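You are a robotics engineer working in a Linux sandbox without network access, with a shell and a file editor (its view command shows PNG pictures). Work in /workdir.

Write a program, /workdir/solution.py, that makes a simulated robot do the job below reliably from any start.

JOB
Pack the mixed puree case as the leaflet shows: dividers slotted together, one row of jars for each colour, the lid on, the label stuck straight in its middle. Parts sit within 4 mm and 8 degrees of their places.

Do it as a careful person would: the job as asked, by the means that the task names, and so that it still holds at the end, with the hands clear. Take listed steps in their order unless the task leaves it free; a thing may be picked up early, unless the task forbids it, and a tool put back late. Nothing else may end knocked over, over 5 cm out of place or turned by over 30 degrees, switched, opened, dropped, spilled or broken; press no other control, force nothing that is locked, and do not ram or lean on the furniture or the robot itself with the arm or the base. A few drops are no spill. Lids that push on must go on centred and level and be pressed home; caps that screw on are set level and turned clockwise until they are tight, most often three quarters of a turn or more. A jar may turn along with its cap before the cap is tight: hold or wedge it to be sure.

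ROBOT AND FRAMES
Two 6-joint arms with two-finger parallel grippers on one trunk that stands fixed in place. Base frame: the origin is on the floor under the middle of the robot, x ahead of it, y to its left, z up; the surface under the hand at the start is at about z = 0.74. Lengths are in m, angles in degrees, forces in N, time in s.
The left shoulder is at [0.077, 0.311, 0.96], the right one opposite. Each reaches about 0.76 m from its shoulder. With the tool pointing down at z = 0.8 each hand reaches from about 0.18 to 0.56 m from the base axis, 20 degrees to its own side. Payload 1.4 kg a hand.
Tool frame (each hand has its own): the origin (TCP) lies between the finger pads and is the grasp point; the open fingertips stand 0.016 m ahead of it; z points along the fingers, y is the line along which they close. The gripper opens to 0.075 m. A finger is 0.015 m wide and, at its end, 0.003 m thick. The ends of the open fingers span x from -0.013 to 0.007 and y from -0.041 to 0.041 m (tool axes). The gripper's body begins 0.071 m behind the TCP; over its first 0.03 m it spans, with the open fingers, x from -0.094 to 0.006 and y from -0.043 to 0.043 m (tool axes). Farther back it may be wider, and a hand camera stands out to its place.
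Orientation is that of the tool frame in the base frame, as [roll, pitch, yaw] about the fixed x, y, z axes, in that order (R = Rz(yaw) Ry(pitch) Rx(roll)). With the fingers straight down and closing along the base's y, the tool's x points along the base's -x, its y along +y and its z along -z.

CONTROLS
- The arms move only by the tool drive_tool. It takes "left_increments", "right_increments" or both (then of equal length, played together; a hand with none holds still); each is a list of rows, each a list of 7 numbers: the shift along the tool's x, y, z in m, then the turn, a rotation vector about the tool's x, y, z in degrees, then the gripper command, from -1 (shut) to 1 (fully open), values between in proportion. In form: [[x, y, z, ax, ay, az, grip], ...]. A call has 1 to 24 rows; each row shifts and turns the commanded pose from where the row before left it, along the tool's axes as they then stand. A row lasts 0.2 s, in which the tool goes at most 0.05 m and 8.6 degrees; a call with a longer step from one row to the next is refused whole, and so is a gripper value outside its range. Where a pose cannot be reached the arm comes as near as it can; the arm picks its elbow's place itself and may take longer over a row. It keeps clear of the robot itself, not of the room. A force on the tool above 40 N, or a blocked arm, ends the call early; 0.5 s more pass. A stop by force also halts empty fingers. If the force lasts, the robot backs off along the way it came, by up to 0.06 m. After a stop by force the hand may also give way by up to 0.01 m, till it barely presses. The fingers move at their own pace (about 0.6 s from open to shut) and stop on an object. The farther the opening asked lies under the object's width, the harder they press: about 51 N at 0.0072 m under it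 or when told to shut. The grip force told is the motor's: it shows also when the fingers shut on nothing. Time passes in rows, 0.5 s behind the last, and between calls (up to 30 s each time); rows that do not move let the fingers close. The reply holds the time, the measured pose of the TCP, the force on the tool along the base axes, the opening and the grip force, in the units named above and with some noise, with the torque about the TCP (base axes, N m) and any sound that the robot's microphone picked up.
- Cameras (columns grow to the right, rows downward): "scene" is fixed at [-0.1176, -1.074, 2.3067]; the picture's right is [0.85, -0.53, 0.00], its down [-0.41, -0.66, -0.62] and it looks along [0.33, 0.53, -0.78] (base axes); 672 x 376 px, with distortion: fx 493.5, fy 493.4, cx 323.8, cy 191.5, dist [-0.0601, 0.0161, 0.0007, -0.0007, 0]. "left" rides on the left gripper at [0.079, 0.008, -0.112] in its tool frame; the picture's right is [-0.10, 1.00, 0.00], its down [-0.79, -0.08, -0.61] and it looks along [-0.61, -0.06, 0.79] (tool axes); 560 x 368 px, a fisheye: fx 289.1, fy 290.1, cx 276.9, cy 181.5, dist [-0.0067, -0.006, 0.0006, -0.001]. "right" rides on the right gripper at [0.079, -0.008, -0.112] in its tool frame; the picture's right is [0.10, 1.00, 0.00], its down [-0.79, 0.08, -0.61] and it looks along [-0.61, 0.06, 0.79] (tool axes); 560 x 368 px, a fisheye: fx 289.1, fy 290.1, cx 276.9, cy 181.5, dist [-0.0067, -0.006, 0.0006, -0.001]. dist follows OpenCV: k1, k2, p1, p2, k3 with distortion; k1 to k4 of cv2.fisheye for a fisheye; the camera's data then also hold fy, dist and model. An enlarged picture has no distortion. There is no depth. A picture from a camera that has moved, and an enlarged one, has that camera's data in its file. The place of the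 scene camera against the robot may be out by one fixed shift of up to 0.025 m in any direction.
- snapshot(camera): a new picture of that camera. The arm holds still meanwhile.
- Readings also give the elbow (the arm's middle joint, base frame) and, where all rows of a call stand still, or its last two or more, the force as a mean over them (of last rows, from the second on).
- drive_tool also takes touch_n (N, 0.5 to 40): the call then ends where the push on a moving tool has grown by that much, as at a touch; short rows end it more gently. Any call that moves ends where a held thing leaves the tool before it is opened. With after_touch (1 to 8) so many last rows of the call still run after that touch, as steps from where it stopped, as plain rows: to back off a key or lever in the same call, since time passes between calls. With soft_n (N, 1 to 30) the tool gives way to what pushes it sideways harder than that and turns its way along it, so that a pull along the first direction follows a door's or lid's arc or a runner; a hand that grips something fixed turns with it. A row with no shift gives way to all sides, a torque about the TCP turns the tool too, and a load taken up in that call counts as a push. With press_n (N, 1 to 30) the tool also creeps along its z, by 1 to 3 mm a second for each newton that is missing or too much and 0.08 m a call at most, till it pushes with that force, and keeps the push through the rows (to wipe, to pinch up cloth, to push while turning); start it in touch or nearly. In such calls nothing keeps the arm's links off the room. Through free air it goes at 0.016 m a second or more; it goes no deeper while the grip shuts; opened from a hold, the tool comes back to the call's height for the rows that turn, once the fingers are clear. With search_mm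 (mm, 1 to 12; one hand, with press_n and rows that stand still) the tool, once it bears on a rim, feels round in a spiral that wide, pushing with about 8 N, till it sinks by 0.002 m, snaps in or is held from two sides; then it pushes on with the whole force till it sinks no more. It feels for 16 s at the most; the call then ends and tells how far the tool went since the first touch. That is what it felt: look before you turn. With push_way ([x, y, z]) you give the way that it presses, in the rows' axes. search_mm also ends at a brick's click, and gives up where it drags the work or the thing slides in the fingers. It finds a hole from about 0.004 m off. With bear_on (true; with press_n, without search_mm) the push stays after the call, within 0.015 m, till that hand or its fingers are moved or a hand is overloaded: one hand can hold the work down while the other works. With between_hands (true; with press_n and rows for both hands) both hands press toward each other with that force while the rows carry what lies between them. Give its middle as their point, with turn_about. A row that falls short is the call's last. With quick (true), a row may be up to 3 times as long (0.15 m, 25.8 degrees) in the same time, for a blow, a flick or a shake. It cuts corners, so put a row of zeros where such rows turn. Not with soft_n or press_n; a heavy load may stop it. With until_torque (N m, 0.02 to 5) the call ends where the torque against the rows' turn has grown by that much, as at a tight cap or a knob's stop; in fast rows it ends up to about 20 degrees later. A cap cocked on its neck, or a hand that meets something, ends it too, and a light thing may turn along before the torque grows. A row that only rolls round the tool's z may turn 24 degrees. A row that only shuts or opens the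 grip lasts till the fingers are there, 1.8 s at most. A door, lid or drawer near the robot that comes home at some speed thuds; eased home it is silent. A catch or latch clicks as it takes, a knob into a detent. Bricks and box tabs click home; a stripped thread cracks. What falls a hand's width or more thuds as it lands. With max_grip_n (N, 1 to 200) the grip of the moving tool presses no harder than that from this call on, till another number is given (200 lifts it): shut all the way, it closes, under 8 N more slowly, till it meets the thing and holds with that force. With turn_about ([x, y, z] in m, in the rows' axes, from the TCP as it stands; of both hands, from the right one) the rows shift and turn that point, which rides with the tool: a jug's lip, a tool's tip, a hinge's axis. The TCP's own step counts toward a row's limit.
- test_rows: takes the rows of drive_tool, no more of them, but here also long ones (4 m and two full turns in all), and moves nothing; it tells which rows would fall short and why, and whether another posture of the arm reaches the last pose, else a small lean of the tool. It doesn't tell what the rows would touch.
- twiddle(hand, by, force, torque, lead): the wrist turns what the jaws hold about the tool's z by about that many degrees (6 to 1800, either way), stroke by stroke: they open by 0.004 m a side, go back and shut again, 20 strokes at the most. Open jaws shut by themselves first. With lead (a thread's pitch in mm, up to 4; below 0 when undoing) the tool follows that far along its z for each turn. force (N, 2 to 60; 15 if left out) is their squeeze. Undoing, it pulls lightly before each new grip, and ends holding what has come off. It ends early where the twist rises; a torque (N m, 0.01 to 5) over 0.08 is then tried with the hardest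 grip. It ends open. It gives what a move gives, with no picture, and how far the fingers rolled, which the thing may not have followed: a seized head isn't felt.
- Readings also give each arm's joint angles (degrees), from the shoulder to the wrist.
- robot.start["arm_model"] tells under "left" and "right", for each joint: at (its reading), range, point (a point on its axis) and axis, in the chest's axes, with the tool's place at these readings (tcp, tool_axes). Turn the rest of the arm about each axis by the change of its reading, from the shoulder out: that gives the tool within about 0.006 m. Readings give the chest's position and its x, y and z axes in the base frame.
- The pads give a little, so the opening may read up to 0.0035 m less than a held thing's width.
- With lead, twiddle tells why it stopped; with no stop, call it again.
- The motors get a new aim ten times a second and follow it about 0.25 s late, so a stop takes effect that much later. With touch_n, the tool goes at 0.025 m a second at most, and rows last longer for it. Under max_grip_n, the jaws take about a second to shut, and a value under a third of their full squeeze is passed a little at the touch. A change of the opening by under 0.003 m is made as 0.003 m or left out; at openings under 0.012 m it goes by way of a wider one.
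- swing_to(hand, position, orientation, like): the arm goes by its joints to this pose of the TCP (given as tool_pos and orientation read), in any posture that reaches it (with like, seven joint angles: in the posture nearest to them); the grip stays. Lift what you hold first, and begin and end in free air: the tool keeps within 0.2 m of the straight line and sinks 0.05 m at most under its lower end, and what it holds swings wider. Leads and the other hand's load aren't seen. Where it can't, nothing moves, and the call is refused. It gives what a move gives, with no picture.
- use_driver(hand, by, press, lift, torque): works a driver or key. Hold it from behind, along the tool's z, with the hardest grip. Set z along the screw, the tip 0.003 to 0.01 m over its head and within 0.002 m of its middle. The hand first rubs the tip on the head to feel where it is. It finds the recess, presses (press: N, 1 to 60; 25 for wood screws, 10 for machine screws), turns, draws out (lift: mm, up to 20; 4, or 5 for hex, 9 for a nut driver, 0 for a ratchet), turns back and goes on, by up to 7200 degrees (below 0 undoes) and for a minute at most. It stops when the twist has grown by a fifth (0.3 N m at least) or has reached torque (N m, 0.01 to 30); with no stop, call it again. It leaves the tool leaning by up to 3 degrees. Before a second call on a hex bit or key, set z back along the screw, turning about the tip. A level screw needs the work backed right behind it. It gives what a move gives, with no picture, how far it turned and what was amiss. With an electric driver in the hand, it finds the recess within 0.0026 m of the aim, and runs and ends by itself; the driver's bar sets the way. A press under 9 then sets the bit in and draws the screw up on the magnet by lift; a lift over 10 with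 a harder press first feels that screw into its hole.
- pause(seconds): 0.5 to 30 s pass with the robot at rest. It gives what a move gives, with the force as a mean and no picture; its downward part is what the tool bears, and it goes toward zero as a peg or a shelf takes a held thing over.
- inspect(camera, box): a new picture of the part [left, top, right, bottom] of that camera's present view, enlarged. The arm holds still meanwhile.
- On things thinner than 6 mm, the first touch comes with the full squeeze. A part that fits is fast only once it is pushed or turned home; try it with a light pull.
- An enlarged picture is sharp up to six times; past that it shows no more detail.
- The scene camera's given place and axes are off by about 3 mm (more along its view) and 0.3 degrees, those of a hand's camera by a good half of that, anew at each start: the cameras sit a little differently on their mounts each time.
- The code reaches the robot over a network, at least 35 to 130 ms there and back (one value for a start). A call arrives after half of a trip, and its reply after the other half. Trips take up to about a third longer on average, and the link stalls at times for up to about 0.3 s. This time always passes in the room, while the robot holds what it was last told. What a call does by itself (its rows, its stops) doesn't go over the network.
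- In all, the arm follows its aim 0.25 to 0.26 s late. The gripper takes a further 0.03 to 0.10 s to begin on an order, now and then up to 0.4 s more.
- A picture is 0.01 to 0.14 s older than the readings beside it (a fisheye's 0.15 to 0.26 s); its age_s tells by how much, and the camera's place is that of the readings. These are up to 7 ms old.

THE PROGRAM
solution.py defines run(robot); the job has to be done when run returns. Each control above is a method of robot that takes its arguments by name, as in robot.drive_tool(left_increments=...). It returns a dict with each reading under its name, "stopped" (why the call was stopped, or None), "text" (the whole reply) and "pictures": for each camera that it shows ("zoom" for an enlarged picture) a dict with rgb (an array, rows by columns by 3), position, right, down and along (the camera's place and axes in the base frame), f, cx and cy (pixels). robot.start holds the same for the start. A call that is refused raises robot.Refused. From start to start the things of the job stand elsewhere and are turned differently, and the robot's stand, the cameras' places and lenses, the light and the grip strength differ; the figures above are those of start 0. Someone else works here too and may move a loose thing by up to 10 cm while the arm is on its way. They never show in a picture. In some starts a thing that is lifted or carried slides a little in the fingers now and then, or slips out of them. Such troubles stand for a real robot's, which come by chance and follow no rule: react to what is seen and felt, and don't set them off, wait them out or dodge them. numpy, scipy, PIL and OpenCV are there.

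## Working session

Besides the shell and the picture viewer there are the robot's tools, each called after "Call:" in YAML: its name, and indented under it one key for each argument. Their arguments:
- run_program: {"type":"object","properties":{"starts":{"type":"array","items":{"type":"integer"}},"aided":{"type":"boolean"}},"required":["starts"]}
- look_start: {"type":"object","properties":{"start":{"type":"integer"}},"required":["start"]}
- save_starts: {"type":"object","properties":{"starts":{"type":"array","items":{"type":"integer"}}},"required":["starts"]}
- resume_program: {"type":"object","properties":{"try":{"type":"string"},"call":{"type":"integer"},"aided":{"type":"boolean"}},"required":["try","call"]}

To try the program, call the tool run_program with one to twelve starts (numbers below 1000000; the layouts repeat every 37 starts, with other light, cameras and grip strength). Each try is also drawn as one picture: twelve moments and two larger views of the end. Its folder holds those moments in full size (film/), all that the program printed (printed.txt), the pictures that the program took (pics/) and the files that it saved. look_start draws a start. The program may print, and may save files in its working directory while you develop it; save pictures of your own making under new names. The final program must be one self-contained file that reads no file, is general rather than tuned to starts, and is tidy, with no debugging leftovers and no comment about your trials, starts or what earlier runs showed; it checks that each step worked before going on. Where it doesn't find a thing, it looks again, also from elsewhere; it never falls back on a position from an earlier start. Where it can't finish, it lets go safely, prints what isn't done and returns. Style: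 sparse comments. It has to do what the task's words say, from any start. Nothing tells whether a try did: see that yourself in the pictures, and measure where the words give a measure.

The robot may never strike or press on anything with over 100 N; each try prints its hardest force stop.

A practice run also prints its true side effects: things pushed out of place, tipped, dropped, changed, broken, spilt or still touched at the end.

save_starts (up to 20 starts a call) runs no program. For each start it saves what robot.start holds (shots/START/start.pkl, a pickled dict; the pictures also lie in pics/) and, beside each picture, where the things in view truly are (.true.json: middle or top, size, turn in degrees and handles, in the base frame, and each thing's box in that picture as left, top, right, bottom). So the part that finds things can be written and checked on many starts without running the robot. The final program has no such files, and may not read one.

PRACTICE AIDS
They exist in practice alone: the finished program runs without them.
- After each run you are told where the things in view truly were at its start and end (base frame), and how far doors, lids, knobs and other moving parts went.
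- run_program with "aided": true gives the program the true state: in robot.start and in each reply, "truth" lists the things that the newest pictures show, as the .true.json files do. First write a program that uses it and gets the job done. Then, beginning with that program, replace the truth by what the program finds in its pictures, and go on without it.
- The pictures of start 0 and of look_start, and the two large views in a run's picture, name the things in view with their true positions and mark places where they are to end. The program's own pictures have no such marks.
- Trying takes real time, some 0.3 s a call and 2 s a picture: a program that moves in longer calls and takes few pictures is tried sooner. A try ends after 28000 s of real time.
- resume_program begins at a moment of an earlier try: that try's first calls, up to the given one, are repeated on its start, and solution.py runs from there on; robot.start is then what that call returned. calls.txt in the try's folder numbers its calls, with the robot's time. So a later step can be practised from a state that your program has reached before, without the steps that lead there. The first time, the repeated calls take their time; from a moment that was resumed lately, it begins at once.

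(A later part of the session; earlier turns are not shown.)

```bash
cd /workdir && cat src/lid.py src/job.py src/x3.py src/dbg.py src/strips.py
```

```text
LID_DEEP = .017
IN_GRIP = np.diag([.004, .004, .004, .09, .05, .05]) ** 2


def hinges():
    """Places where the lid's skirt can lie on the lower finger; x points along the fingers."""
    for k, (a, b) in enumerate([(Lid.B, Lid.A), (Lid.A, Lid.B)] * 2):
        for along, turn in product(np.linspace(.02 - b, b - .02, 2 * int(b / .03)), D(range(-45, 46, 15))):
            yield pose(R=rz((k + 1) * np.pi / 2)) @ pose([-a, along, -Lid.H], rz(turn))


def on_skirt(hinge, roll, dip=0., half=Lid.H / 2):
    return hinge @ pose(R=ry(dip)) @ pose([LID_DEEP, 0, half], pinch(0, 0, roll)) @ pose([.003, 0, -.016])


def lid_jaws(dip):
    """The opening at which both fingers touch the level lid."""
    return (Lid.H + LID_DEEP * np.sin(dip)) / np.cos(dip)


def backed(T, by, up=0.):
    return shifted(T, [*-by * T[:2, 2] / np.hypot(*T[:2, 2]), up])


class Closing(Jars):
    """Takes the lid by its edge, hooks the far corner on the case and lets it down."""

    def lid_path(self, in_hand, seat, slope):
        """The hand's poses: beside the case, over it, dipped, hooked, let down and drawn away."""
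        corner = np.sign(inv(in_hand)[:2, 3])
        far = pose([*-corner * [Lid.A - Lid.WALL, Lid.B - Lid.WALL], -Lid.H])
        lean = rotmat(slope * np.r_[corner[::-1] * [Lid.A, -Lid.B], 0] / np.hypot(Lid.A, Lid.B))
        poses = [self.where(self.case) @ seat @ pose([*-corner * np.add(Case.OUTER, out), height - Lid.WALL], lean) @ inv(in_hand @ far)
                 for height, out in ((.025, -.03), (.012, .005), (-.016, .005), (-.016, -.002), (-.025, -.002))]
        return poses + [backed(poses[-1], .035, .004)]

    def lid_puts(self, in_hand, room):
        """The ways to put the held lid on: cost, seat and slope."""
        arm = self.right
        for F in (pose(), HALF_TURN):
            seat = pose([0, 0, Case.H + Lid.WALL]) @ F
            for slope in D([9, 11, 13, 16]):
                path = self.lid_path(in_hand, seat, slope)
                if all(self.allows(arm, room, T, .036, .001) for T in path):
                    yield slope / D(5) + .05 / min(arm.solve(T)[1] for T in path), seat, slope
                    break

    def lid_lift(self, hinge, roll, dip, carry):
        """The hand's poses that raise the lid's edge until the lid lies flat between the fingers."""
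        poses = []
        for s in np.linspace(0, 1, 4):
            raise_ = pose([.16 * (1 - np.cos(s * carry)), 0, .16 * np.sin(s * carry)])
            poses.append(self.where(self.lid) @ on_skirt(hinge @ raise_, roll, dip + s * (carry - dip), lid_jaws((1 - s) * dip) / 2))
        return poses + [raised(poses[-1], .05 + .1 * carry)]

    def plan_lid(self):
        arm, L = self.right, self.where(self.lid)
        room, plans = self.room(arm, [self.lid], True), []
        for hinge, roll in product(hinges(), D([90, -90])):
            for dip in D([12, 18, 24, 30, 36]):
                T, opening = L @ on_skirt(hinge, roll, dip, lid_jaws(dip) / 2), lid_jaws(dip) + .012
                if all(self.allows(arm, room, P, opening, .002) for P in (T, backed(T, .03, .004), backed(T, .03, .05))):
                    break
            else:
                continue
            put = min((way[0] for way in self.lid_puts(inv(on_skirt(hinge, roll)), room)), default=None)
            for carry in D([12, 18, 24, 30, 36]) if put else []:
                if all(self.allows(arm, room, T, .04, .002) for T in self.lid_lift(hinge, roll, dip, carry)):
                    slant = abs(wrap(yaw_of(hinge), np.pi / 2))
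                    plans.append((put + (dip + carry) / D(15) + slant, hinge, roll, dip, carry))
                    break
        LOG('lid plans', len(plans))
        return min(plans, key=lambda plan: plan[0], default=None)

    def fetch_lid(self):
        arm = self.right
        arm.fingers(.075)
        self.cal.loosen('lid')
        self.circle(arm, self.lid, [(20, 30, .28), (0, 40, .24)])
        plan = self.plan_lid()
        if plan is None:
            raise Trouble('there is no way to take the lid to the case')
        _, hinge, roll, dip, carry = plan
        LOG('note', 'lid plan', self.where(self.lid) @ hinge, np.degrees([roll, dip, carry]))
        G = on_skirt(hinge, roll, dip, lid_jaws(dip) / 2)
        arm.fingers(lid_jaws(dip) + .012)
        self.travel(arm, backed(self.where(self.lid) @ G, .03, .05))
        if not self.check(self.picture(arm), self.lid, .4):
            raise Trouble('the lid is not where it was')
        T = self.where(self.lid) @ G
        arm.line(backed(T, .03, .004), .008)
        arm.settle(backed(T, .025, .002), .0015)
        self.picture(arm)
        arm.line(T, .005)
        arm.settle(T, .0015)
        self.picture(arm)
        width = arm.fingers(0, 9, 5)
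        LOG('width', width, lid_jaws(dip))
        self.picture(arm)
        if width < .022:
            arm.fingers(lid_jaws(dip) + .012, rows=3)
            arm.line(backed(T, .03, .004), .008)
            raise Trouble('the fingers missed the lid')
        path = self.lid_lift(hinge, roll, dip, carry)
        arm.held, arm.in_hand = self.lid, inv(on_skirt(hinge, roll))
        self.standing.remove(self.lid)
        arm.through(path[1:-1], .006)
        LOG('width', arm.opening, arm.fingers(0, 25, 3))
        self.picture(arm)
        arm.line(path[-1], .01)
        LOG('width', arm.opening)
        self.picture(arm)

    def watch(self, arm, shot, spread):
        """Measure how a hand holds its thing, in a picture from the other hand."""
        R, p = arm.in_hand[:3, :3].T, arm.in_hand[:3, 3]
        A = np.block([[R, -R @ np.cross(np.eye(3), p)], [np.zeros((3, 3)), R]])
        fit = fit_thing(shot, arm.held, inv(shot.camera()) @ arm.tool() @ arm.in_hand, A @ spread @ A.T)
        LOG('watch', arm.held.name, fit)
        if not fit or fit['share'] < .5:
            raise Trouble(f'the {arm.held.name} is not seen in the hand')
        arm.in_hand = inv(arm.tool()) @ shot.camera() @ fit['T']

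    def put_lid(self):
        arm, eye = self.right, self.left
        room = self.room(arm, alone=True)
        ways = list(self.lid_puts(arm.in_hand, room))
        if not ways:
            raise Trouble('the lid does not reach the case')
        _, seat, slope = min(ways, key=lambda way: way[0])

        def goal(k):
            return self.lid_path(arm.in_hand, seat, slope)[k]
        eye.fingers(.075)
        self.cal.loosen('case')
        self.circle(eye, self.case, [(0, 30, .32)])
        self.travel(arm, goal(0))
        self.watch(arm, self.picture(eye), IN_GRIP)
        arm.line(goal(1), .008)
        self.watch(arm, self.picture(eye), IN_GRIP / 9)
        point = apply(arm.in_hand, -np.sign(inv(arm.in_hand)[:3, 3]) * [Lid.A, Lid.B, 0])
        arm.settle(goal(1), .002, point)
        for k in (2, 3, 4):
            arm.line(goal(k), .003)
            LOG('lid', k, arm.miss(goal(k), point)[0] * 1e3, arm.miss(goal(k))[0] * 1e3)
            before = arm.in_hand
            self.watch(arm, self.picture(eye), IN_GRIP / 9)
            arm.in_hand = before
        T = goal(5)
        self.let_go(arm, .036)
        self.picture(eye)
        arm.line(T, .005)
        self.picture(eye)
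        self.withdraw(arm)


class Job(Closing):
    def take_stock(self):
        """Get clear, then look anew at whatever may have changed."""
        for arm in self.arms.values():
            self.withdraw(arm)
        for arm in self.arms.values():
            self.park(arm)
        free = [arm for arm in (self.right, self.left) if not arm.held]
        close, wide = [], []
        for arm in free:
            arm.fingers(.075)
            self.cal.loosen('case', .004, .03)
            close += self.circle(arm, self.case, [(0, 33, .26), (20, 25, .24)])
            if len(free) == 2:
                wide += self.tour(arm, WIDE + MORE[:2])
            self.park(arm)
        if len(free) == 2:
            self.count_cells(close)
            self.count_jars(close + wide)

    def insist(self, step, progress, goal):
        """Repeat a step until the goal is reached; after trouble, take stock and go on."""
        self.troubles, shaken = 0, False
        for _ in range(60):
            before = progress()
            if before == goal:
                return
            try:
                if shaken:
                    self.take_stock()
                shaken = False
                step()
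            except (Trouble, self.robot.Refused) as why:
                LOG('note', 'trouble', str(why))
                self.troubles, shaken = self.troubles + 1, True
                if self.troubles > 5:
                    raise
            if progress() > before:
                self.troubles = 0
        raise Trouble('the work does not get on')

    def work(self):
        self.survey()
        self.park(self.left)
        self.insist(self.pack_strip, lambda: len(self.packed), 5)
        self.insist(self.pack_jar, lambda: len(self.packed), 17)


def run(robot):
    global JOB
    job = JOB = Job(robot)
    job.work()
    job.park(job.left)
    job.park(job.right)
    robot.pause(seconds=.77)
    save_state(job, 'before_lid.pkl')
    job.fetch_lid()
    job.put_lid()


import pickle, traceback
np.set_printoptions(precision=1, suppress=True, linewidth=200)
SHOTS = []
def LOG(*a):
    out = []
    for x in a:
        if isinstance(x, dict): out.append('n%d/%d odd%.1f d%s %s' % (x['count'], x['seen'].sum(), x['odd'], x['shift'][:3] * 1e3, np.degrees(x['shift'][3:])))
        elif isinstance(x, np.ndarray) and x.shape == (4, 4): out.append('(%.4f %.4f %.4f|%s)' % (*x[:3, 3], Rot.from_matrix(x[:3, :3]).as_euler('xyz', degrees=True)))
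        elif isinstance(x, tuple): out.append('(' + ' '.join('%.3g' % v for v in x) + ')')
        elif isinstance(x, (float, np.floating)): out.append('%.4g' % x)
        else: out.append(str(x))
    if a[0] == 'check' and a[3] is None or a[0] == 'way': return
    with open('log.txt', 'a') as f: f.write('#%d ' % len(SHOTS) + ' '.join(out) + '\n')
def _picture(self, arm):
    reply = self.robot.snapshot(camera=arm.hand)
    q0 = arm.q.copy()
    s = Shot(reply['pictures'][arm.hand], arm)
    SHOTS.append(dict(q0=q0, q=arm.q.copy(), tag='', truth=reply.get('truth'), tool=arm.tool(), in_hand=arm.in_hand, hand=arm.hand, pic=s.pic, opening=arm.opening, link=s.link, mount=arm.mount, err=arm.err.copy(),
                      held={h: (a.held.name, a.tool() @ a.in_hand) for h, a in self.arms.items() if a.held},
                      things={t.name: self.where(t) for t in self.standing + list(self.packed)}))
    return s
Bench.picture = _picture
MOVES = []
_follow = Arm.follow
def _f(self, path, *a, **k):
    q0, way = self.q.copy(), self.way.copy()
    _follow(self, path, *a, **k)
    MOVES.append(dict(hand=self.hand, k=len(SHOTS), n=len(path), q0=q0, way0=way, way=self.way.copy(), q=self.q.copy(), want=path[-1] - self.play, cmd=ik(self.hand, self.cmd)[0], w=self.held.weight if self.held else 0, bias=self.bias.copy(), fr=self.friction.copy()))
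Arm.follow = _f
_init = Shot.__init__
def _shot(self, pic, arm):
    _init(self, pic, arm); self.pic = pic
Shot.__init__ = _shot
def save_state(job, path):
    n = lambda t: t and t.name
    arms = {h: {k: (n(v) if k in ('held', 'lost') else v) for k, v in vars(a).items() if k not in ('robot', 'first')} for h, a in job.arms.items()}
    pickle.dump(dict(arms=arms, cal=(job.cal.slots, job.cal.x, job.cal.P), standing=[n(t) for t in job.standing], rack=[n(t) for t in job.rack.strips],
                     packed={n(t): T for t, T in job.packed.items()}, rest={k: v for k, v in vars(job).items() if isinstance(v, (np.ndarray, float, int))}), open(path, 'wb'))
def load_state(robot, path):
    S = pickle.load(open(path, 'rb'))
    def init(a, robot, hand): a.robot = robot; a.first = None; vars(a).update(S['arms'][hand])
    Arm.__init__ = init
    job = Job(robot); job.jars = [Jar(c, i) for c in Jar.HUES for i in range(4)]
    by = {t.name: t for t in job.jars + job.strips + [job.case, job.rack, job.lid, job.label]}; by[None] = None
    job.cal.slots, job.cal.x, job.cal.P = S['cal']; vars(job).update(S['rest'])
    job.standing = [by[n] for n in S['standing']]; job.rack.strips = [by[n] for n in S['rack']]; job.packed = {by[n]: T for n, T in S['packed'].items()}
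    for a in job.arms.values(): a.held, a.lost = by[a.held], by[a.lost]
    return job
_run = run
def run(robot):
    try: _run(robot)
    except Exception: LOG(traceback.format_exc()); print(traceback.format_exc().splitlines()[-1][:150])
    if 'JOB' in globals(): save_state(JOB, 'state.pkl')
    pickle.dump(dict(log=SHOTS, moves=MOVES, truth=robot.start.get('truth')), open('log.pkl', 'wb'))


TIP = pose([-.001, 0, .016])
HALF_TURN = pose(R=rz(np.pi))
SIDEWAYS = (0, .0025, -.0025, .005, -.005)


class Dividers(Bench):
    """Takes the strips from their rack and slots them into the case."""

    def seat(self, strip):
        c = self.case
        if strip.long:
            return pose([0, (strip.index - .5) * c.PITCH, c.FLOOR + strip.h])
        return pose([(strip.index - 3) * c.PITCH, 0, c.FLOOR + strip.h], rz(np.pi / 2))

    def plan_strip(self, strip, case=None):
        """The hand's pose on the strip and the strip's pose in the case; None if it's out of reach."""
        arm = self.right
        start, end = self.where(strip), (self.where(self.case) if case is None else case) @ self.seat(strip)
        room = self.room(arm, [strip], alone=True)
        there = room if case is None else self.packed_room(case, self.strips[:strip.index])
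        options = [(abs(tilt - 13) / 15 + back / .04, tilt, back) for tilt in range(0, 51, 5)
                   for back in ((.016, .0285, .04, .075) if strip.long else (.005, .057))]
        for _, tilt, back in sorted(options):
            G = pose([-back, 0, -.017], aim(0, D(tilt))) @ inv(TIP)
            picks = [F for F in (pose(), HALF_TURN) if self.reaches(arm, start @ F @ G, .085)
                     and self.fits(arm, room, start @ F @ G, .02, .003)]
            puts = [F for F in (pose(), HALF_TURN) if picks and self.reaches(arm, end @ F @ G, .09)
                    and self.fits(arm, there, end @ F @ G, .012, .003)]
            if puts:
                A, B = [max(ways, key=lambda F: arm.solve(T @ F @ G)[1]) for ways, T in ((picks, start), (puts, end))]
                return A @ G, self.seat(strip) @ B @ A
        return None

    def packed_room(self, case, strips):
        blocks = [(case, s) for s in self.case.solids] + [(case @ self.seat(s), s.solids[0]) for s in strips]
        return Room(blocks, [], [])

    def fetch_strip(self, strip):
        arm = self.right
        arm.fingers(.075)
        self.confirm(arm, self.rack, self.look(arm, self.where(strip)[:3, 3], .2, 0, 28))
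        plan = self.plan_strip(strip)
        if plan is None:
            raise Trouble(f'the place of the {strip.name} is out of reach')
        G = plan[0]
        arm.fingers(.02)
        self.travel(arm, raised(self.where(strip) @ G, .04))
        if not self.check(self.picture(arm), self.rack, .35):
            raise Trouble('the rack is not where it was')
        T = self.where(strip) @ G
        arm.line(T, .008)
        arm.settle(T, .0012)
        if not .001 < arm.fingers(0, 50, 4) < .005:
            arm.fingers(.02)
            raise Trouble(f'the fingers missed the {strip.name}')
        self.take(arm, strip)
        self.rack.strips.remove(strip)
        arm.line(raised(arm.tool(), .075), .012)

    def slot_strip(self, strip):
        """Dip the near end in, move it to its wall, then level the strip and lower it."""
        arm, rim = self.right, self.case.H - self.case.FLOOR
        seat = max((self.seat(strip) @ F for F in (pose(), HALF_TURN)),
                   key=lambda T: arm.solve(raised(self.where(self.case) @ T @ inv(arm.in_hand), .05))[1])
        near = np.sign(arm.in_hand[0, 0])
        corner = pose([near * strip.a, 0, -strip.h])

        def goal(height, side=0., out=.0005, lean=0.):
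            T = self.where(self.case) @ seat @ corner @ pose([near * out, side, height], ry(near * lean))
            return T @ inv(corner) @ inv(arm.in_hand)

        def dipped(height, side=0., out=-.0015):
            return goal(height, side, out, .014 / (2 * strip.a))
        self.travel(arm, dipped(rim + .016))
        self.line_up(arm)
        point = apply(arm.in_hand, corner[:3, 3])
        side = self.feel_down(arm, dipped, rim + .008, rim - .005, point, SIDEWAYS)
        arm.through([dipped(rim - .007, side, .0025), goal(rim - .011, side, .002)], .003)
        LOG('entered', arm.miss(goal(rim - .011, side, .002), point)[0] * 1e3)
        self.picture(arm)
        self.feel_down(arm, goal, rim - .012, 0, arm.in_hand[:3, 3], SIDEWAYS, .004)
        arm.fingers(.014)
        arm.held = None
        self.packed[strip] = seat
        self.cal.loosen('case')
        arm.line(raised(arm.tool(), .07), .012)

    def pack_strip(self):
        strip = next(s for s in self.strips if s not in self.packed)
        if not self.right.held:
            self.fetch_strip(strip)
        self.slot_strip(strip)
        self.right.fingers(.075)
        self.confirm(self.right, self.case, self.look(self.right, self.where(self.case)[:3, 3] + [0, 0, .06], .22, 0, 25))
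```

```bash
cd /workdir && cat src/jars.py src/models.py
```

```text
PAD = pose([-.004, 0, .008])
TILTS = (8, 16, 24, 32, 40, 48, 56, 64)
WIDE_JAWS, EASED_JAWS = .064, .048
AROUND = .002 * np.array([(0, 0), (1, 1), (-1, -1), (1, -1), (-1, 1)])


def on_cap(P, heading, tilt):
    """The hand's pose on the cap of a jar that stands at P."""
    lowest = min(.008 / np.cos(D(tilt)), .01 / np.sin(D(tilt)))
    return pose(np.add(P, [0, 0, .0562 + lowest]), aim(heading, D(tilt))) @ inv(PAD)


class Jars(Dividers):
    """Carries the jars into their cells, by way of the table where no one arm can."""

    def cells(self, colour):
        c = self.case
        row = self.far_side * (1 - list(Jar.HUES).index(colour))
        return [pose([(i - 1.5) * c.PITCH, row * c.PITCH, c.FLOOR]) for i in range(4)]

    def holds(self, arm, room, P, opening, drops=(0,), rise=.095):
        """For each tilt, the best way to hold a jar at P: its cost, heading and height."""
        ways = {}
        if np.hypot(P[0] - .06, P[1] - .3 * SIDE[arm.hand]) > .73:
            return ways
        for tilt in TILTS:
            for turn in range(-90, 91, 10):
                heading = radial(arm.hand, P) + D(turn)
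                T = on_cap(P, heading, tilt)
                cost = abs(turn) / 90 + abs(tilt - 16) / 30
                if cost > ways.get(tilt, [9])[0] or not self.reaches(arm, T, rise):
                    continue
                for drop in drops:
                    gap = self.leeway(arm, room, raised(T, drop), opening)
                    if gap > .0008:
                        total = cost + drop / .006 + .003 / gap
                        ways[tilt] = min(ways.get(tilt, (9,)), (total, heading, drop))
        return {tilt: way for tilt, way in ways.items() if len(way) == 3}

    def picks(self, jar, P=None):
        P = self.where(jar)[:3, 3] if P is None else P
        return {(arm, tilt): way for arm in self.arms.values()
                for tilt, way in self.holds(arm, self.room(arm, [jar], True), P, WIDE_JAWS + .004).items()}

    def puts(self, cell):
        P = (self.where(self.case) @ cell)[:3, 3]
        return {(arm, tilt): way for arm in self.arms.values()
                for tilt, way in self.holds(arm, self.room(arm, alone=True), P, EASED_JAWS - .002, np.arange(0, .019, .003), .09).items()}

    def free_spots(self, jar):
        """Clear places on the table, well inside the ground that the job's things stood on."""
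        room = self.room(self.left, [jar], True)
        hull = ConvexHull(self.ground).equations
        spots = [np.array([x, y, TABLE]) for x in np.arange(.25, self.where(self.case)[0, 3] + .03, .025)
                 for y in np.arange(-.25, .45, .025)]
        return [P for P in spots if (hull[:, :2] @ P[:2] + hull[:, 2]).max() < 0
                and room.gap(np.array([[*P[:2], z, .0255] for z in (.75, .79)]), 0) > .035]

    def plan_detour(self, jar, picks, puts):
        """A spot where one hold can set the jar down and another can take it on."""
        def rough(P):
            return min(max(np.hypot(P[0] - .06, P[1] - .3 * SIDE[arm.hand]), .38) for arm, _ in picks) ** 2 + \
                min(max(np.hypot(P[0] - .06, P[1] - .3 * SIDE[arm.hand]), .38) for arm, _ in puts) ** 2
        plans = []
        for P in sorted(self.free_spots(jar), key=rough)[:40:2]:
            there = self.picks(jar, P)
            first, second = [[(ways[k][0] + there[k][0], k) for k in ways if k in there] for ways in (picks, puts)]
            if first and second:
                cost, key = min(first, key=lambda way: way[0])
                plans.append((cost + min(way[0] for way in second), key, P, there[key][1]))
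            if len(plans) == 4:
                break
        return min(plans, key=lambda plan: plan[0])[1:] if plans else None

    def lift_jar(self, arm, jar, heading, tilt):
        self.park(self.other(arm))
        arm.fingers(WIDE_JAWS)
        P = self.where(jar)[:3, 3]
        shot = self.look(arm, P + [0, 0, .05], .19, np.degrees(heading - radial(arm.hand, P)), min(tilt + 25, 60))
        self.cal.loosen(jar.name)
        if not self.check(shot, jar, .55):
            raise Trouble(f'the {jar.name} is not where it was')
        self.travel(arm, raised(on_cap(self.where(jar)[:3, 3], heading, tilt), .035))
        arm.line(raised(on_cap(self.where(jar)[:3, 3], heading, tilt), .002), .008)
        self.cal.loosen(jar.name)
        if not self.check(self.picture(arm), jar, .4):
            raise Trouble(f'the {jar.name} is not between the fingers')
        T = on_cap(self.where(jar)[:3, 3], heading, tilt)
        arm.settle(T, .0015)
        LOG('on cap', arm.miss(T)[0] * 1e3)
        width = arm.fingers(0, 50, 4)
        LOG('width', width)
        if not .04 < width < .047:
            arm.fingers(WIDE_JAWS, rows=3)
            raise Trouble(f'the fingers missed the cap of the {jar.name}')
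        self.take(arm, jar)
        self.standing.remove(jar)
        arm.line(raised(arm.tool(), .09), .012)

    def upright(self, arm, P, heading):
        """The hand's pose that has the held jar standing at P."""
        axis = arm.in_hand[:3, 2]
        tilt = np.arctan2(-axis[0], -axis[2])
        R = aim(heading, tilt)
        return pose(P - R @ arm.in_hand[:3, 3], R)

    def cell_jar(self, arm, jar, cell, heading, drop):
        def goal(height, offset=(0, 0)):
            return self.upright(arm, apply(self.where(self.case) @ cell, [*offset, height]), heading)
        self.travel(arm, goal(.088))
        self.line_up(arm)
        inward = -np.sign(cell[:2, 3]) * (abs(cell[:2, 3]) > .05)
        self.feel_down(arm, goal, .08, .063, arm.in_hand[:3, 3], AROUND + .002 * inward, .004)
        self.feel_down(arm, goal, .06, drop, arm.in_hand[:3, 3], AROUND - .001 * inward, .004)
        self.packed[jar] = cell
        self.let_go(arm, EASED_JAWS)
        self.cal.loosen('case')
        arm.line(raised(arm.tool(), .06), .01)
        shot = self.look(arm, self.where(jar)[:3, 3] + [0, 0, .068], .24, 0, 30)
        self.confirm(arm, self.case, shot)
        if not jar.shows_cap(shot, self.where(jar)):
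            raise Trouble(f'the {jar.name} is not seen in its cell')

    def stand_jar(self, arm, jar, P, heading):
        self.travel(arm, self.upright(arm, P + [0, 0, .088], heading))
        self.measure_held(self.picture(arm))
        arm.through([self.upright(arm, P + [0, 0, z], heading) for z in (.012, -.001)], .007)
        self.let_go(arm, WIDE_JAWS)
        self.stand(jar, pose(P))
        arm.line(raised(arm.tool(), .06), .01)
        if not self.check(self.picture(arm), jar, .55):
            raise Trouble(f'the {jar.name} does not stand where it was put')

    def open_cells(self, colour):
        return [c for c in self.cells(colour) if not any(np.allclose(c, T) for T in self.packed.values())]

    def count_cells(self, shots):
        """Bring the list of packed jars in line with the caps that are seen in the cells."""
        for colour in Jar.HUES:
            jars = [jar for jar in self.jars if jar.colour == colour and jar not in (self.left.held, self.right.held)]
            known = [self.packed.pop(jar) for jar in jars if jar in self.packed]
            jars.sort(key=lambda jar: jar in self.standing)
            for cell in self.cells(colour):
                seen = {jars[0].shows_cap(shot, self.where(self.case) @ cell) for shot in shots} if jars else {False}
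                if True in seen or (False not in seen and any(np.allclose(cell, T) for T in known)):
                    self.packed[jars.pop(0)] = cell
        self.standing = [thing for thing in self.standing if thing not in self.packed]

    def unload_jar(self, arm):
        """Find a cell, else a free spot, for the jar that a hand still holds."""
        jar, axis = arm.held, arm.in_hand[:3, 2]
        key = arm, min(TILTS, key=lambda tilt: abs(D(tilt) - np.arctan2(-axis[0], -axis[2])))
        ways = [(puts[key], cell) for cell in self.open_cells(jar.colour) for puts in [self.puts(cell)] if key in puts]
        if ways and self.troubles < 3:
            way, cell = min(ways, key=lambda w: w[0])
            return self.cell_jar(arm, jar, cell, *way[1:])
        for P in sorted(self.free_spots(jar), key=lambda P: np.linalg.norm(P - arm.tool()[:3, 3])):
            there = self.picks(jar, P)
            if key in there:
                return self.stand_jar(arm, jar, P, there[key][1])
        raise Trouble(f'there is nowhere to put the {jar.name}')

    def pack_jar(self):
        """Bring the next jar into its row, or a step nearer to it."""
        for arm in self.arms.values():
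            if arm.held:
                return self.unload_jar(arm)
        colour = next(jar.colour for jar in self.jars if jar not in self.packed)
        jars = [jar for jar in self.standing if isinstance(jar, Jar) and jar.colour == colour]
        if not jars:
            raise Trouble(f'a {colour} jar is not to be seen')
        cells = self.open_cells(colour)
        picks, puts = [self.picks(jar) for jar in jars], [self.puts(cell) for cell in cells]
        best = [[min(((a[k][0] + b[k][0], k) for k in a if k in b), key=lambda way: way[0], default=(15, None))
                 for b in puts] for a in picks]
        costs = np.array([[way[0] for way in row] for row in best])
        i, j = min(zip(*linear_sum_assignment(costs)), key=lambda pair: costs[pair] + 50 * (not picks[pair[0]]))
        key = best[i][j][1]
        if key:
            LOG('direct', jars[i].name, key[0].hand, key[1], picks[i][key], puts[j][key], cells[j][:2, 3] * 1e3)
            self.lift_jar(key[0], jars[i], picks[i][key][1], key[1])
            self.cell_jar(key[0], jars[i], cells[j], *puts[j][key][1:])
            return
        plan = picks[i] and puts[j] and self.plan_detour(jars[i], picks[i], puts[j])
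        if not plan:
            raise Trouble(f'there is no way to bring the {jars[i].name} to its cell')
        key, P, heading = plan
        LOG('detour', jars[i].name, key[0].hand, key[1], P * 1e3)
        self.lift_jar(key[0], jars[i], picks[i][key][1], key[1])
        self.stand_jar(key[0], jars[i], P, heading)


def block(x0, x1, y0, y1, z0, z1):
    return np.array([[x0 + x1, y0 + y1, z0 + z1], [x1 - x0, y1 - y0, z1 - z0]]) / 2


def mix(shot, weights):
    return shot.rgb @ np.float32(weights)


class Thing:
    """A thing's edges for the cameras and its solids for the hands, in its own frame."""
    z, strong, noise, enough, weight = TABLE, .25, 1., 30, 0.
    lift, likely, near, share, slack = 0., .3, 1., .7, 1.

    def maps(self, shot):
        return [shot.blue]


class Case(Thing):
    name, pattern, level, yaws = 'case', CASE_PATTERN, .815, range(0, 180, 5)
    A, B, H, FLOOR, PITCH = .1125, .084, .075, .004, .057
    OUTER, likely = (.1205, .088), .22
    solids = [block(-.1205, .1205, -.088, .088, 0, FLOOR), block(-.1205, .1205, B, .088, 0, H),
              block(-.1205, .1205, -.088, -B, 0, H), block(A, .1205, -.088, .088, 0, H), block(-.1205, -A, -.088, .088, 0, H)]

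    def edges(self, eye):
        a, b, h = self.A, self.B, self.H
        E = [edge([-a + .004, s * b, h], [a - .004, s * b, h], [0, s, 0]) for s in (1, -1)]
        E += [edge([s * a, y0, h], [s * a, y1, h], [s, 0, 0]) for s in (1, -1)
              for y0, y1 in ((-b + .003, -.035), (-.021, .021), (.035, b - .003))]
        return np.concatenate(E)


class Strip(Thing):
    """The origin is the middle of the top edge."""
    enough, weight, width = 12, .01, .0023

    def __init__(self, index):
        self.index, self.long = index, index < 2
        self.name = f'{"long" if self.long else "short"} strip {index + 1 - 2 * (not self.long)}'
        self.a, self.h = (.115, .048) if self.long else (.0825, .05)
        self.in_rack = pose([0, RACK[index][0], .008 + self.h])
        self.solids = [block(-self.a, self.a, -.0015, .0015, -self.h, 0)]

    def top(self):
        cuts = [-.111, -.064, -.05, -.007, .007, .05, .064, .111] if self.long else [-.079, .079]
        return np.concatenate([edge([x0, 0, 0], [x1, 0, 0], [0, 1, 0], 0, .003) for x0, x1 in zip(cuts[::2], cuts[1::2])])

    def held(self, first, shot, T):
        """The strip's pose in the hand: flat between the pads, its side measured on its top edge."""
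        across = np.array([0, np.sign(T[1, 1]), 0])
        along = T[:3, 0] * [1, 0, 1] / np.hypot(T[0, 0], T[2, 0])
        T = inv(shot.mount) @ pose(T[:3, 3] * [1, 0, 1], np.c_[along, across, np.cross(along, across)])
        fit = track(shot, T, self.top(), [shot.blue], shot.free, np.diag([.3, 1, .3, 1, 1, 5]) ** 2 * 1e-6)
        LOG('held', self.name, fit)
        return shot.mount @ fit['T'] if fit and fit['share'] > .6 else None

    def ends(self, eye, depth):
        E = []
        for s in (1, -1):
            y = np.sign(eye[1]) * (.0015 if s * eye[0] < self.a else -.0015)
            E.append(edge([s * self.a, y, -.004], [s * self.a, y, -depth], [-s, 0, 0], 1, step=.003))
        return np.concatenate(E)

    def edges(self, eye):
        return np.r_[self.top(), self.ends(eye, .03)]

    def maps(self, shot):
        return [shot.blue, 1.5 * mix(shot, [1, 0, -1])]


def moved(E, T):
    return np.c_[apply(T, E[:, :3]), E[:, 3:6] @ T[:3, :3].T, E[:, 6:9] @ T[:3, :3].T, E[:, 9:]]


class Rack(Thing):
    name, pattern, level, yaws = 'rack', RACK_PATTERN, .797, range(-140, -40, 3)
    solids = [block(-.078, .078, -.078, .078, 0, .008), block(-.058, .058, -.073, .073, 0, .026)]
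    enough, maps = 15, Strip.maps

    def __init__(self, strips):
        self.strips = list(strips)

    def edges(self, eye):
        return np.concatenate([moved(s.edges(apply(inv(s.in_rack), eye)), s.in_rack) for s in self.strips])


class Jar(Thing):
    PROFILE = [(.068, 0), (.068, .021), (.0665, .022), (.055, .022), (.046, .0255), (.004, .0255), (0, .022), (0, 0)]
    ROUND = np.array([rz(t)[:, 0] for t in np.linspace(0, 2 * np.pi, 48, endpoint=False)])
    HUES = {'purple': (.6, -1), 'green': (-1, .4), 'orange': (1, .1)}
    strong, noise, slack, enough, weight, width = .15, 1.5, 1.5, 16, .17, .044
    solids = [block(-.02, .02, -.02, .02, 0, .068)]

    def __init__(self, colour, index):
        self.colour, self.name = colour, f'{colour} jar {index + 1}'

    def edges(self, eye):
        out, round_ = self.ROUND, self.ROUND @ rz(np.pi / 2).T
        E = [np.c_[r * out + [0, 0, z], round_, -out, np.zeros((48, 2))] for z, r in self.PROFILE[1:-1]]
        for z0, z1, r in ((.056, .066, .022), (.006, .036, .0255)):
            for s in (1, -1):
                a = np.arctan2(eye[1], eye[0]) + s * np.arccos(min(1, r / np.hypot(*eye[:2])))
                n = np.array([np.cos(a), np.sin(a), 0])
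                E.append(edge(r * n + [0, 0, z0], r * n + [0, 0, z1], -n, step=.003))
        E = np.concatenate(E)
        ray = [0, 0, .04] - eye
        across = np.linalg.svd(ray[None])[2][1:]
        flat = (E[:, :3] - eye) @ across.T / ((E[:, :3] - eye) @ ray)[:, None] * (ray @ ray)
        hull = ConvexHull(flat).equations
        gap = flat @ hull[:, :2].T + hull[:, 2]
        normal = hull[np.argmax(gap, 1), :2] @ across
        tangent = E[:, 3:6] @ across.T @ across
        along = abs((normal * tangent).sum(1)) < .25 * np.linalg.norm(tangent, axis=1)
        E[:, 6:9] = -normal
        cap = np.c_[.0213 * out + [0, 0, .0677], round_, -out, np.ones(48), np.zeros(48)]
        opaque = abs(E[:, 2] - .046) > .008
        return np.r_[E[(gap.max(1) > -.00008) & along & opaque], cap[out @ -ray > .4 * np.hypot(*ray[:2])]]

    def maps(self, shot):
        a, b = self.HUES[self.colour]
        return [np.clip(a * shot.rg + b * shot.gb, 0, 1.1), np.log(shot.rgb.mean(2) + .08)]

    def held(self, first, shot, T):
        """The jar's pose in the hand, from how its print has moved since the first picture."""
        eye = apply(inv(T), shot.mount[:3, 3])
        t, z = np.meshgrid(np.arctan2(eye[1], eye[0]) + np.linspace(-.85, .85, 26), np.arange(.005, .04, .0013))
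        move = slide(first, shot, apply(T, np.c_[.0255 * np.cos(t.flat), .0255 * np.sin(t.flat), z.flat]))
        return None if move is None else move @ T

    def shows_cap(self, shot, T):
        """Whether the picture has the cap of this colour where pose T has it; None if that's hidden."""
        out = self.ROUND
        hue, seen = shot.at(shot.colour(self.colour), apply(T, .012 * out + [0, 0, .068]))
        if seen.mean() < .6:
            return None
        E = np.c_[.0213 * out + [0, 0, .0677], out @ rz(np.pi / 2).T, -out, np.ones(48), np.zeros(48)]
        spread = np.diag([2, 2, 1.5, 1, 1, 1]) ** 2 * 1e-6
        fit = track(shot, inv(shot.camera()) @ T, E, self.maps(shot), shot.free, spread, .12, 1.5, 1.2)
        LOG('cap', self.name, fit, hue.mean(), seen.mean())
        return bool(fit) and fit['count'] >= 13 and fit['odd'] < 4 and hue[seen].mean() > .7


class Lid(Thing):
    """The origin is the middle of the top face."""
    name, pattern, level, yaws = 'lid', LID_PATTERN, .7965, range(0, 180, 5)
    A, B, BAND, H, WALL = .125, .0927, .0705, .028, .003
    z, lift, strong, weight, width = .7965, .001, .1, .05, .028
    solids = [block(-A, A, -B, B, -H, 0)]

    def edges(self, eye):
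        a, b, c, h = self.A, self.B, self.BAND, self.H
        E = []
        for s in (1, -1):
            E += [edge([-a + .004, s * y, 0], [a - .004, s * y, 0], [0, side, 0], step=.007) for y, side in ((c, -s), (b, s))]
            E += [edge([s * a, t * (c + .003), 0], [s * a, t * (b - .003), 0], [s, 0, 0]) for t in (1, -1)]
            if s * eye[1] > b + .04:
                E.append(edge([-a + .004, s * b, -h], [a - .004, s * b, -h], [0, 0, 1], step=.01))
            if s * eye[0] > a + .04:
                E.append(edge([s * a, -b + .004, -h], [s * a, b - .004, -h], [0, 0, 1], step=.01))
            elif s * eye[0] < a - .01:
                E.append(edge([s * a, -c + .004, 0], [s * a, c - .004, 0], [-s, 0, 0]))
        return np.concatenate(E)

    def maps(self, shot):
        return [mix(shot, [1, -1, 0])]


class Label(Thing):
    """The origin is the label's middle; y points to the top of its text."""
    name, pattern, level, yaws = 'label', LABEL_PATTERN, .815, range(-126, -50, 6)
    A, B = .038, .038
    z, lift, enough, strong, noise, near, share = .815, .002, 40, .4, 2., .28, .8
    solids = [block(-.052, .052, -.012, .085, -.075, 0), block(-A, A, -B, B, -.001, 0)]

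    def edges(self, eye):
        a, b = self.A, self.B
        return np.concatenate([e for s in (1, -1) for e in (
            edge([-a + .002, s * b, 0], [a - .002, s * b, 0], [0, -s, 0], step=.003),
            edge([s * a, -b + .002, 0], [s * a, b - .002, 0], [-s, 0, 0], step=.003))])


def fit_thing(shot, thing, T, cov):
    """Track a thing from its likely pose in the camera; None where the picture doesn't bear it out."""
    fit = track(shot, T, thing.edges(inv(T)[:3, 3]), thing.maps(shot), shot.free, cov, thing.strong, thing.noise, thing.slack)
    return fit if fit and fit['count'] >= thing.enough else None


def find_jars(shots, colour, count=6):
    """Places where the pictures agree on a cap of that colour, with the share of agreement."""
    top = floor_grid(TABLE + .068, (.1, .85, -.62, .6))
    r = np.hypot(*np.mgrid[-11:12, -11:12]) * CELL
    disc, ring = [(m / m.sum()).astype(np.float32) for m in (r < .0185, (r > .026) & (r < .032))]
    total, weight, views = 0, 1e-6, 0
    for shot in shots:
        cap, seen = shot.at(shot.colour(colour), top)
        eye = shot.camera()[:3, 3]
        slant = (eye[2] - top[..., 2]) / np.linalg.norm(top - eye, axis=-1)
        w = (cv2.filter2D(seen.astype(np.float32), -1, disc) > .97) * (slant > .42) * slant ** 2
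        body, below = shot.at(shot.colour('tinted'), top - [0, 0, .045])
        score = cv2.filter2D(cap, -1, disc) - .3 * cv2.filter2D(cap * seen, -1, ring) - .5 * (1 - body) * below
        total, weight, views = total + w * score, weight + w, views + (w > 0)
    score = (total / (weight + .05)).astype(np.float32)
    return [(v, top[i, j, :2], views[i, j]) for i, j, v in peaks(score, count, .045)]
```

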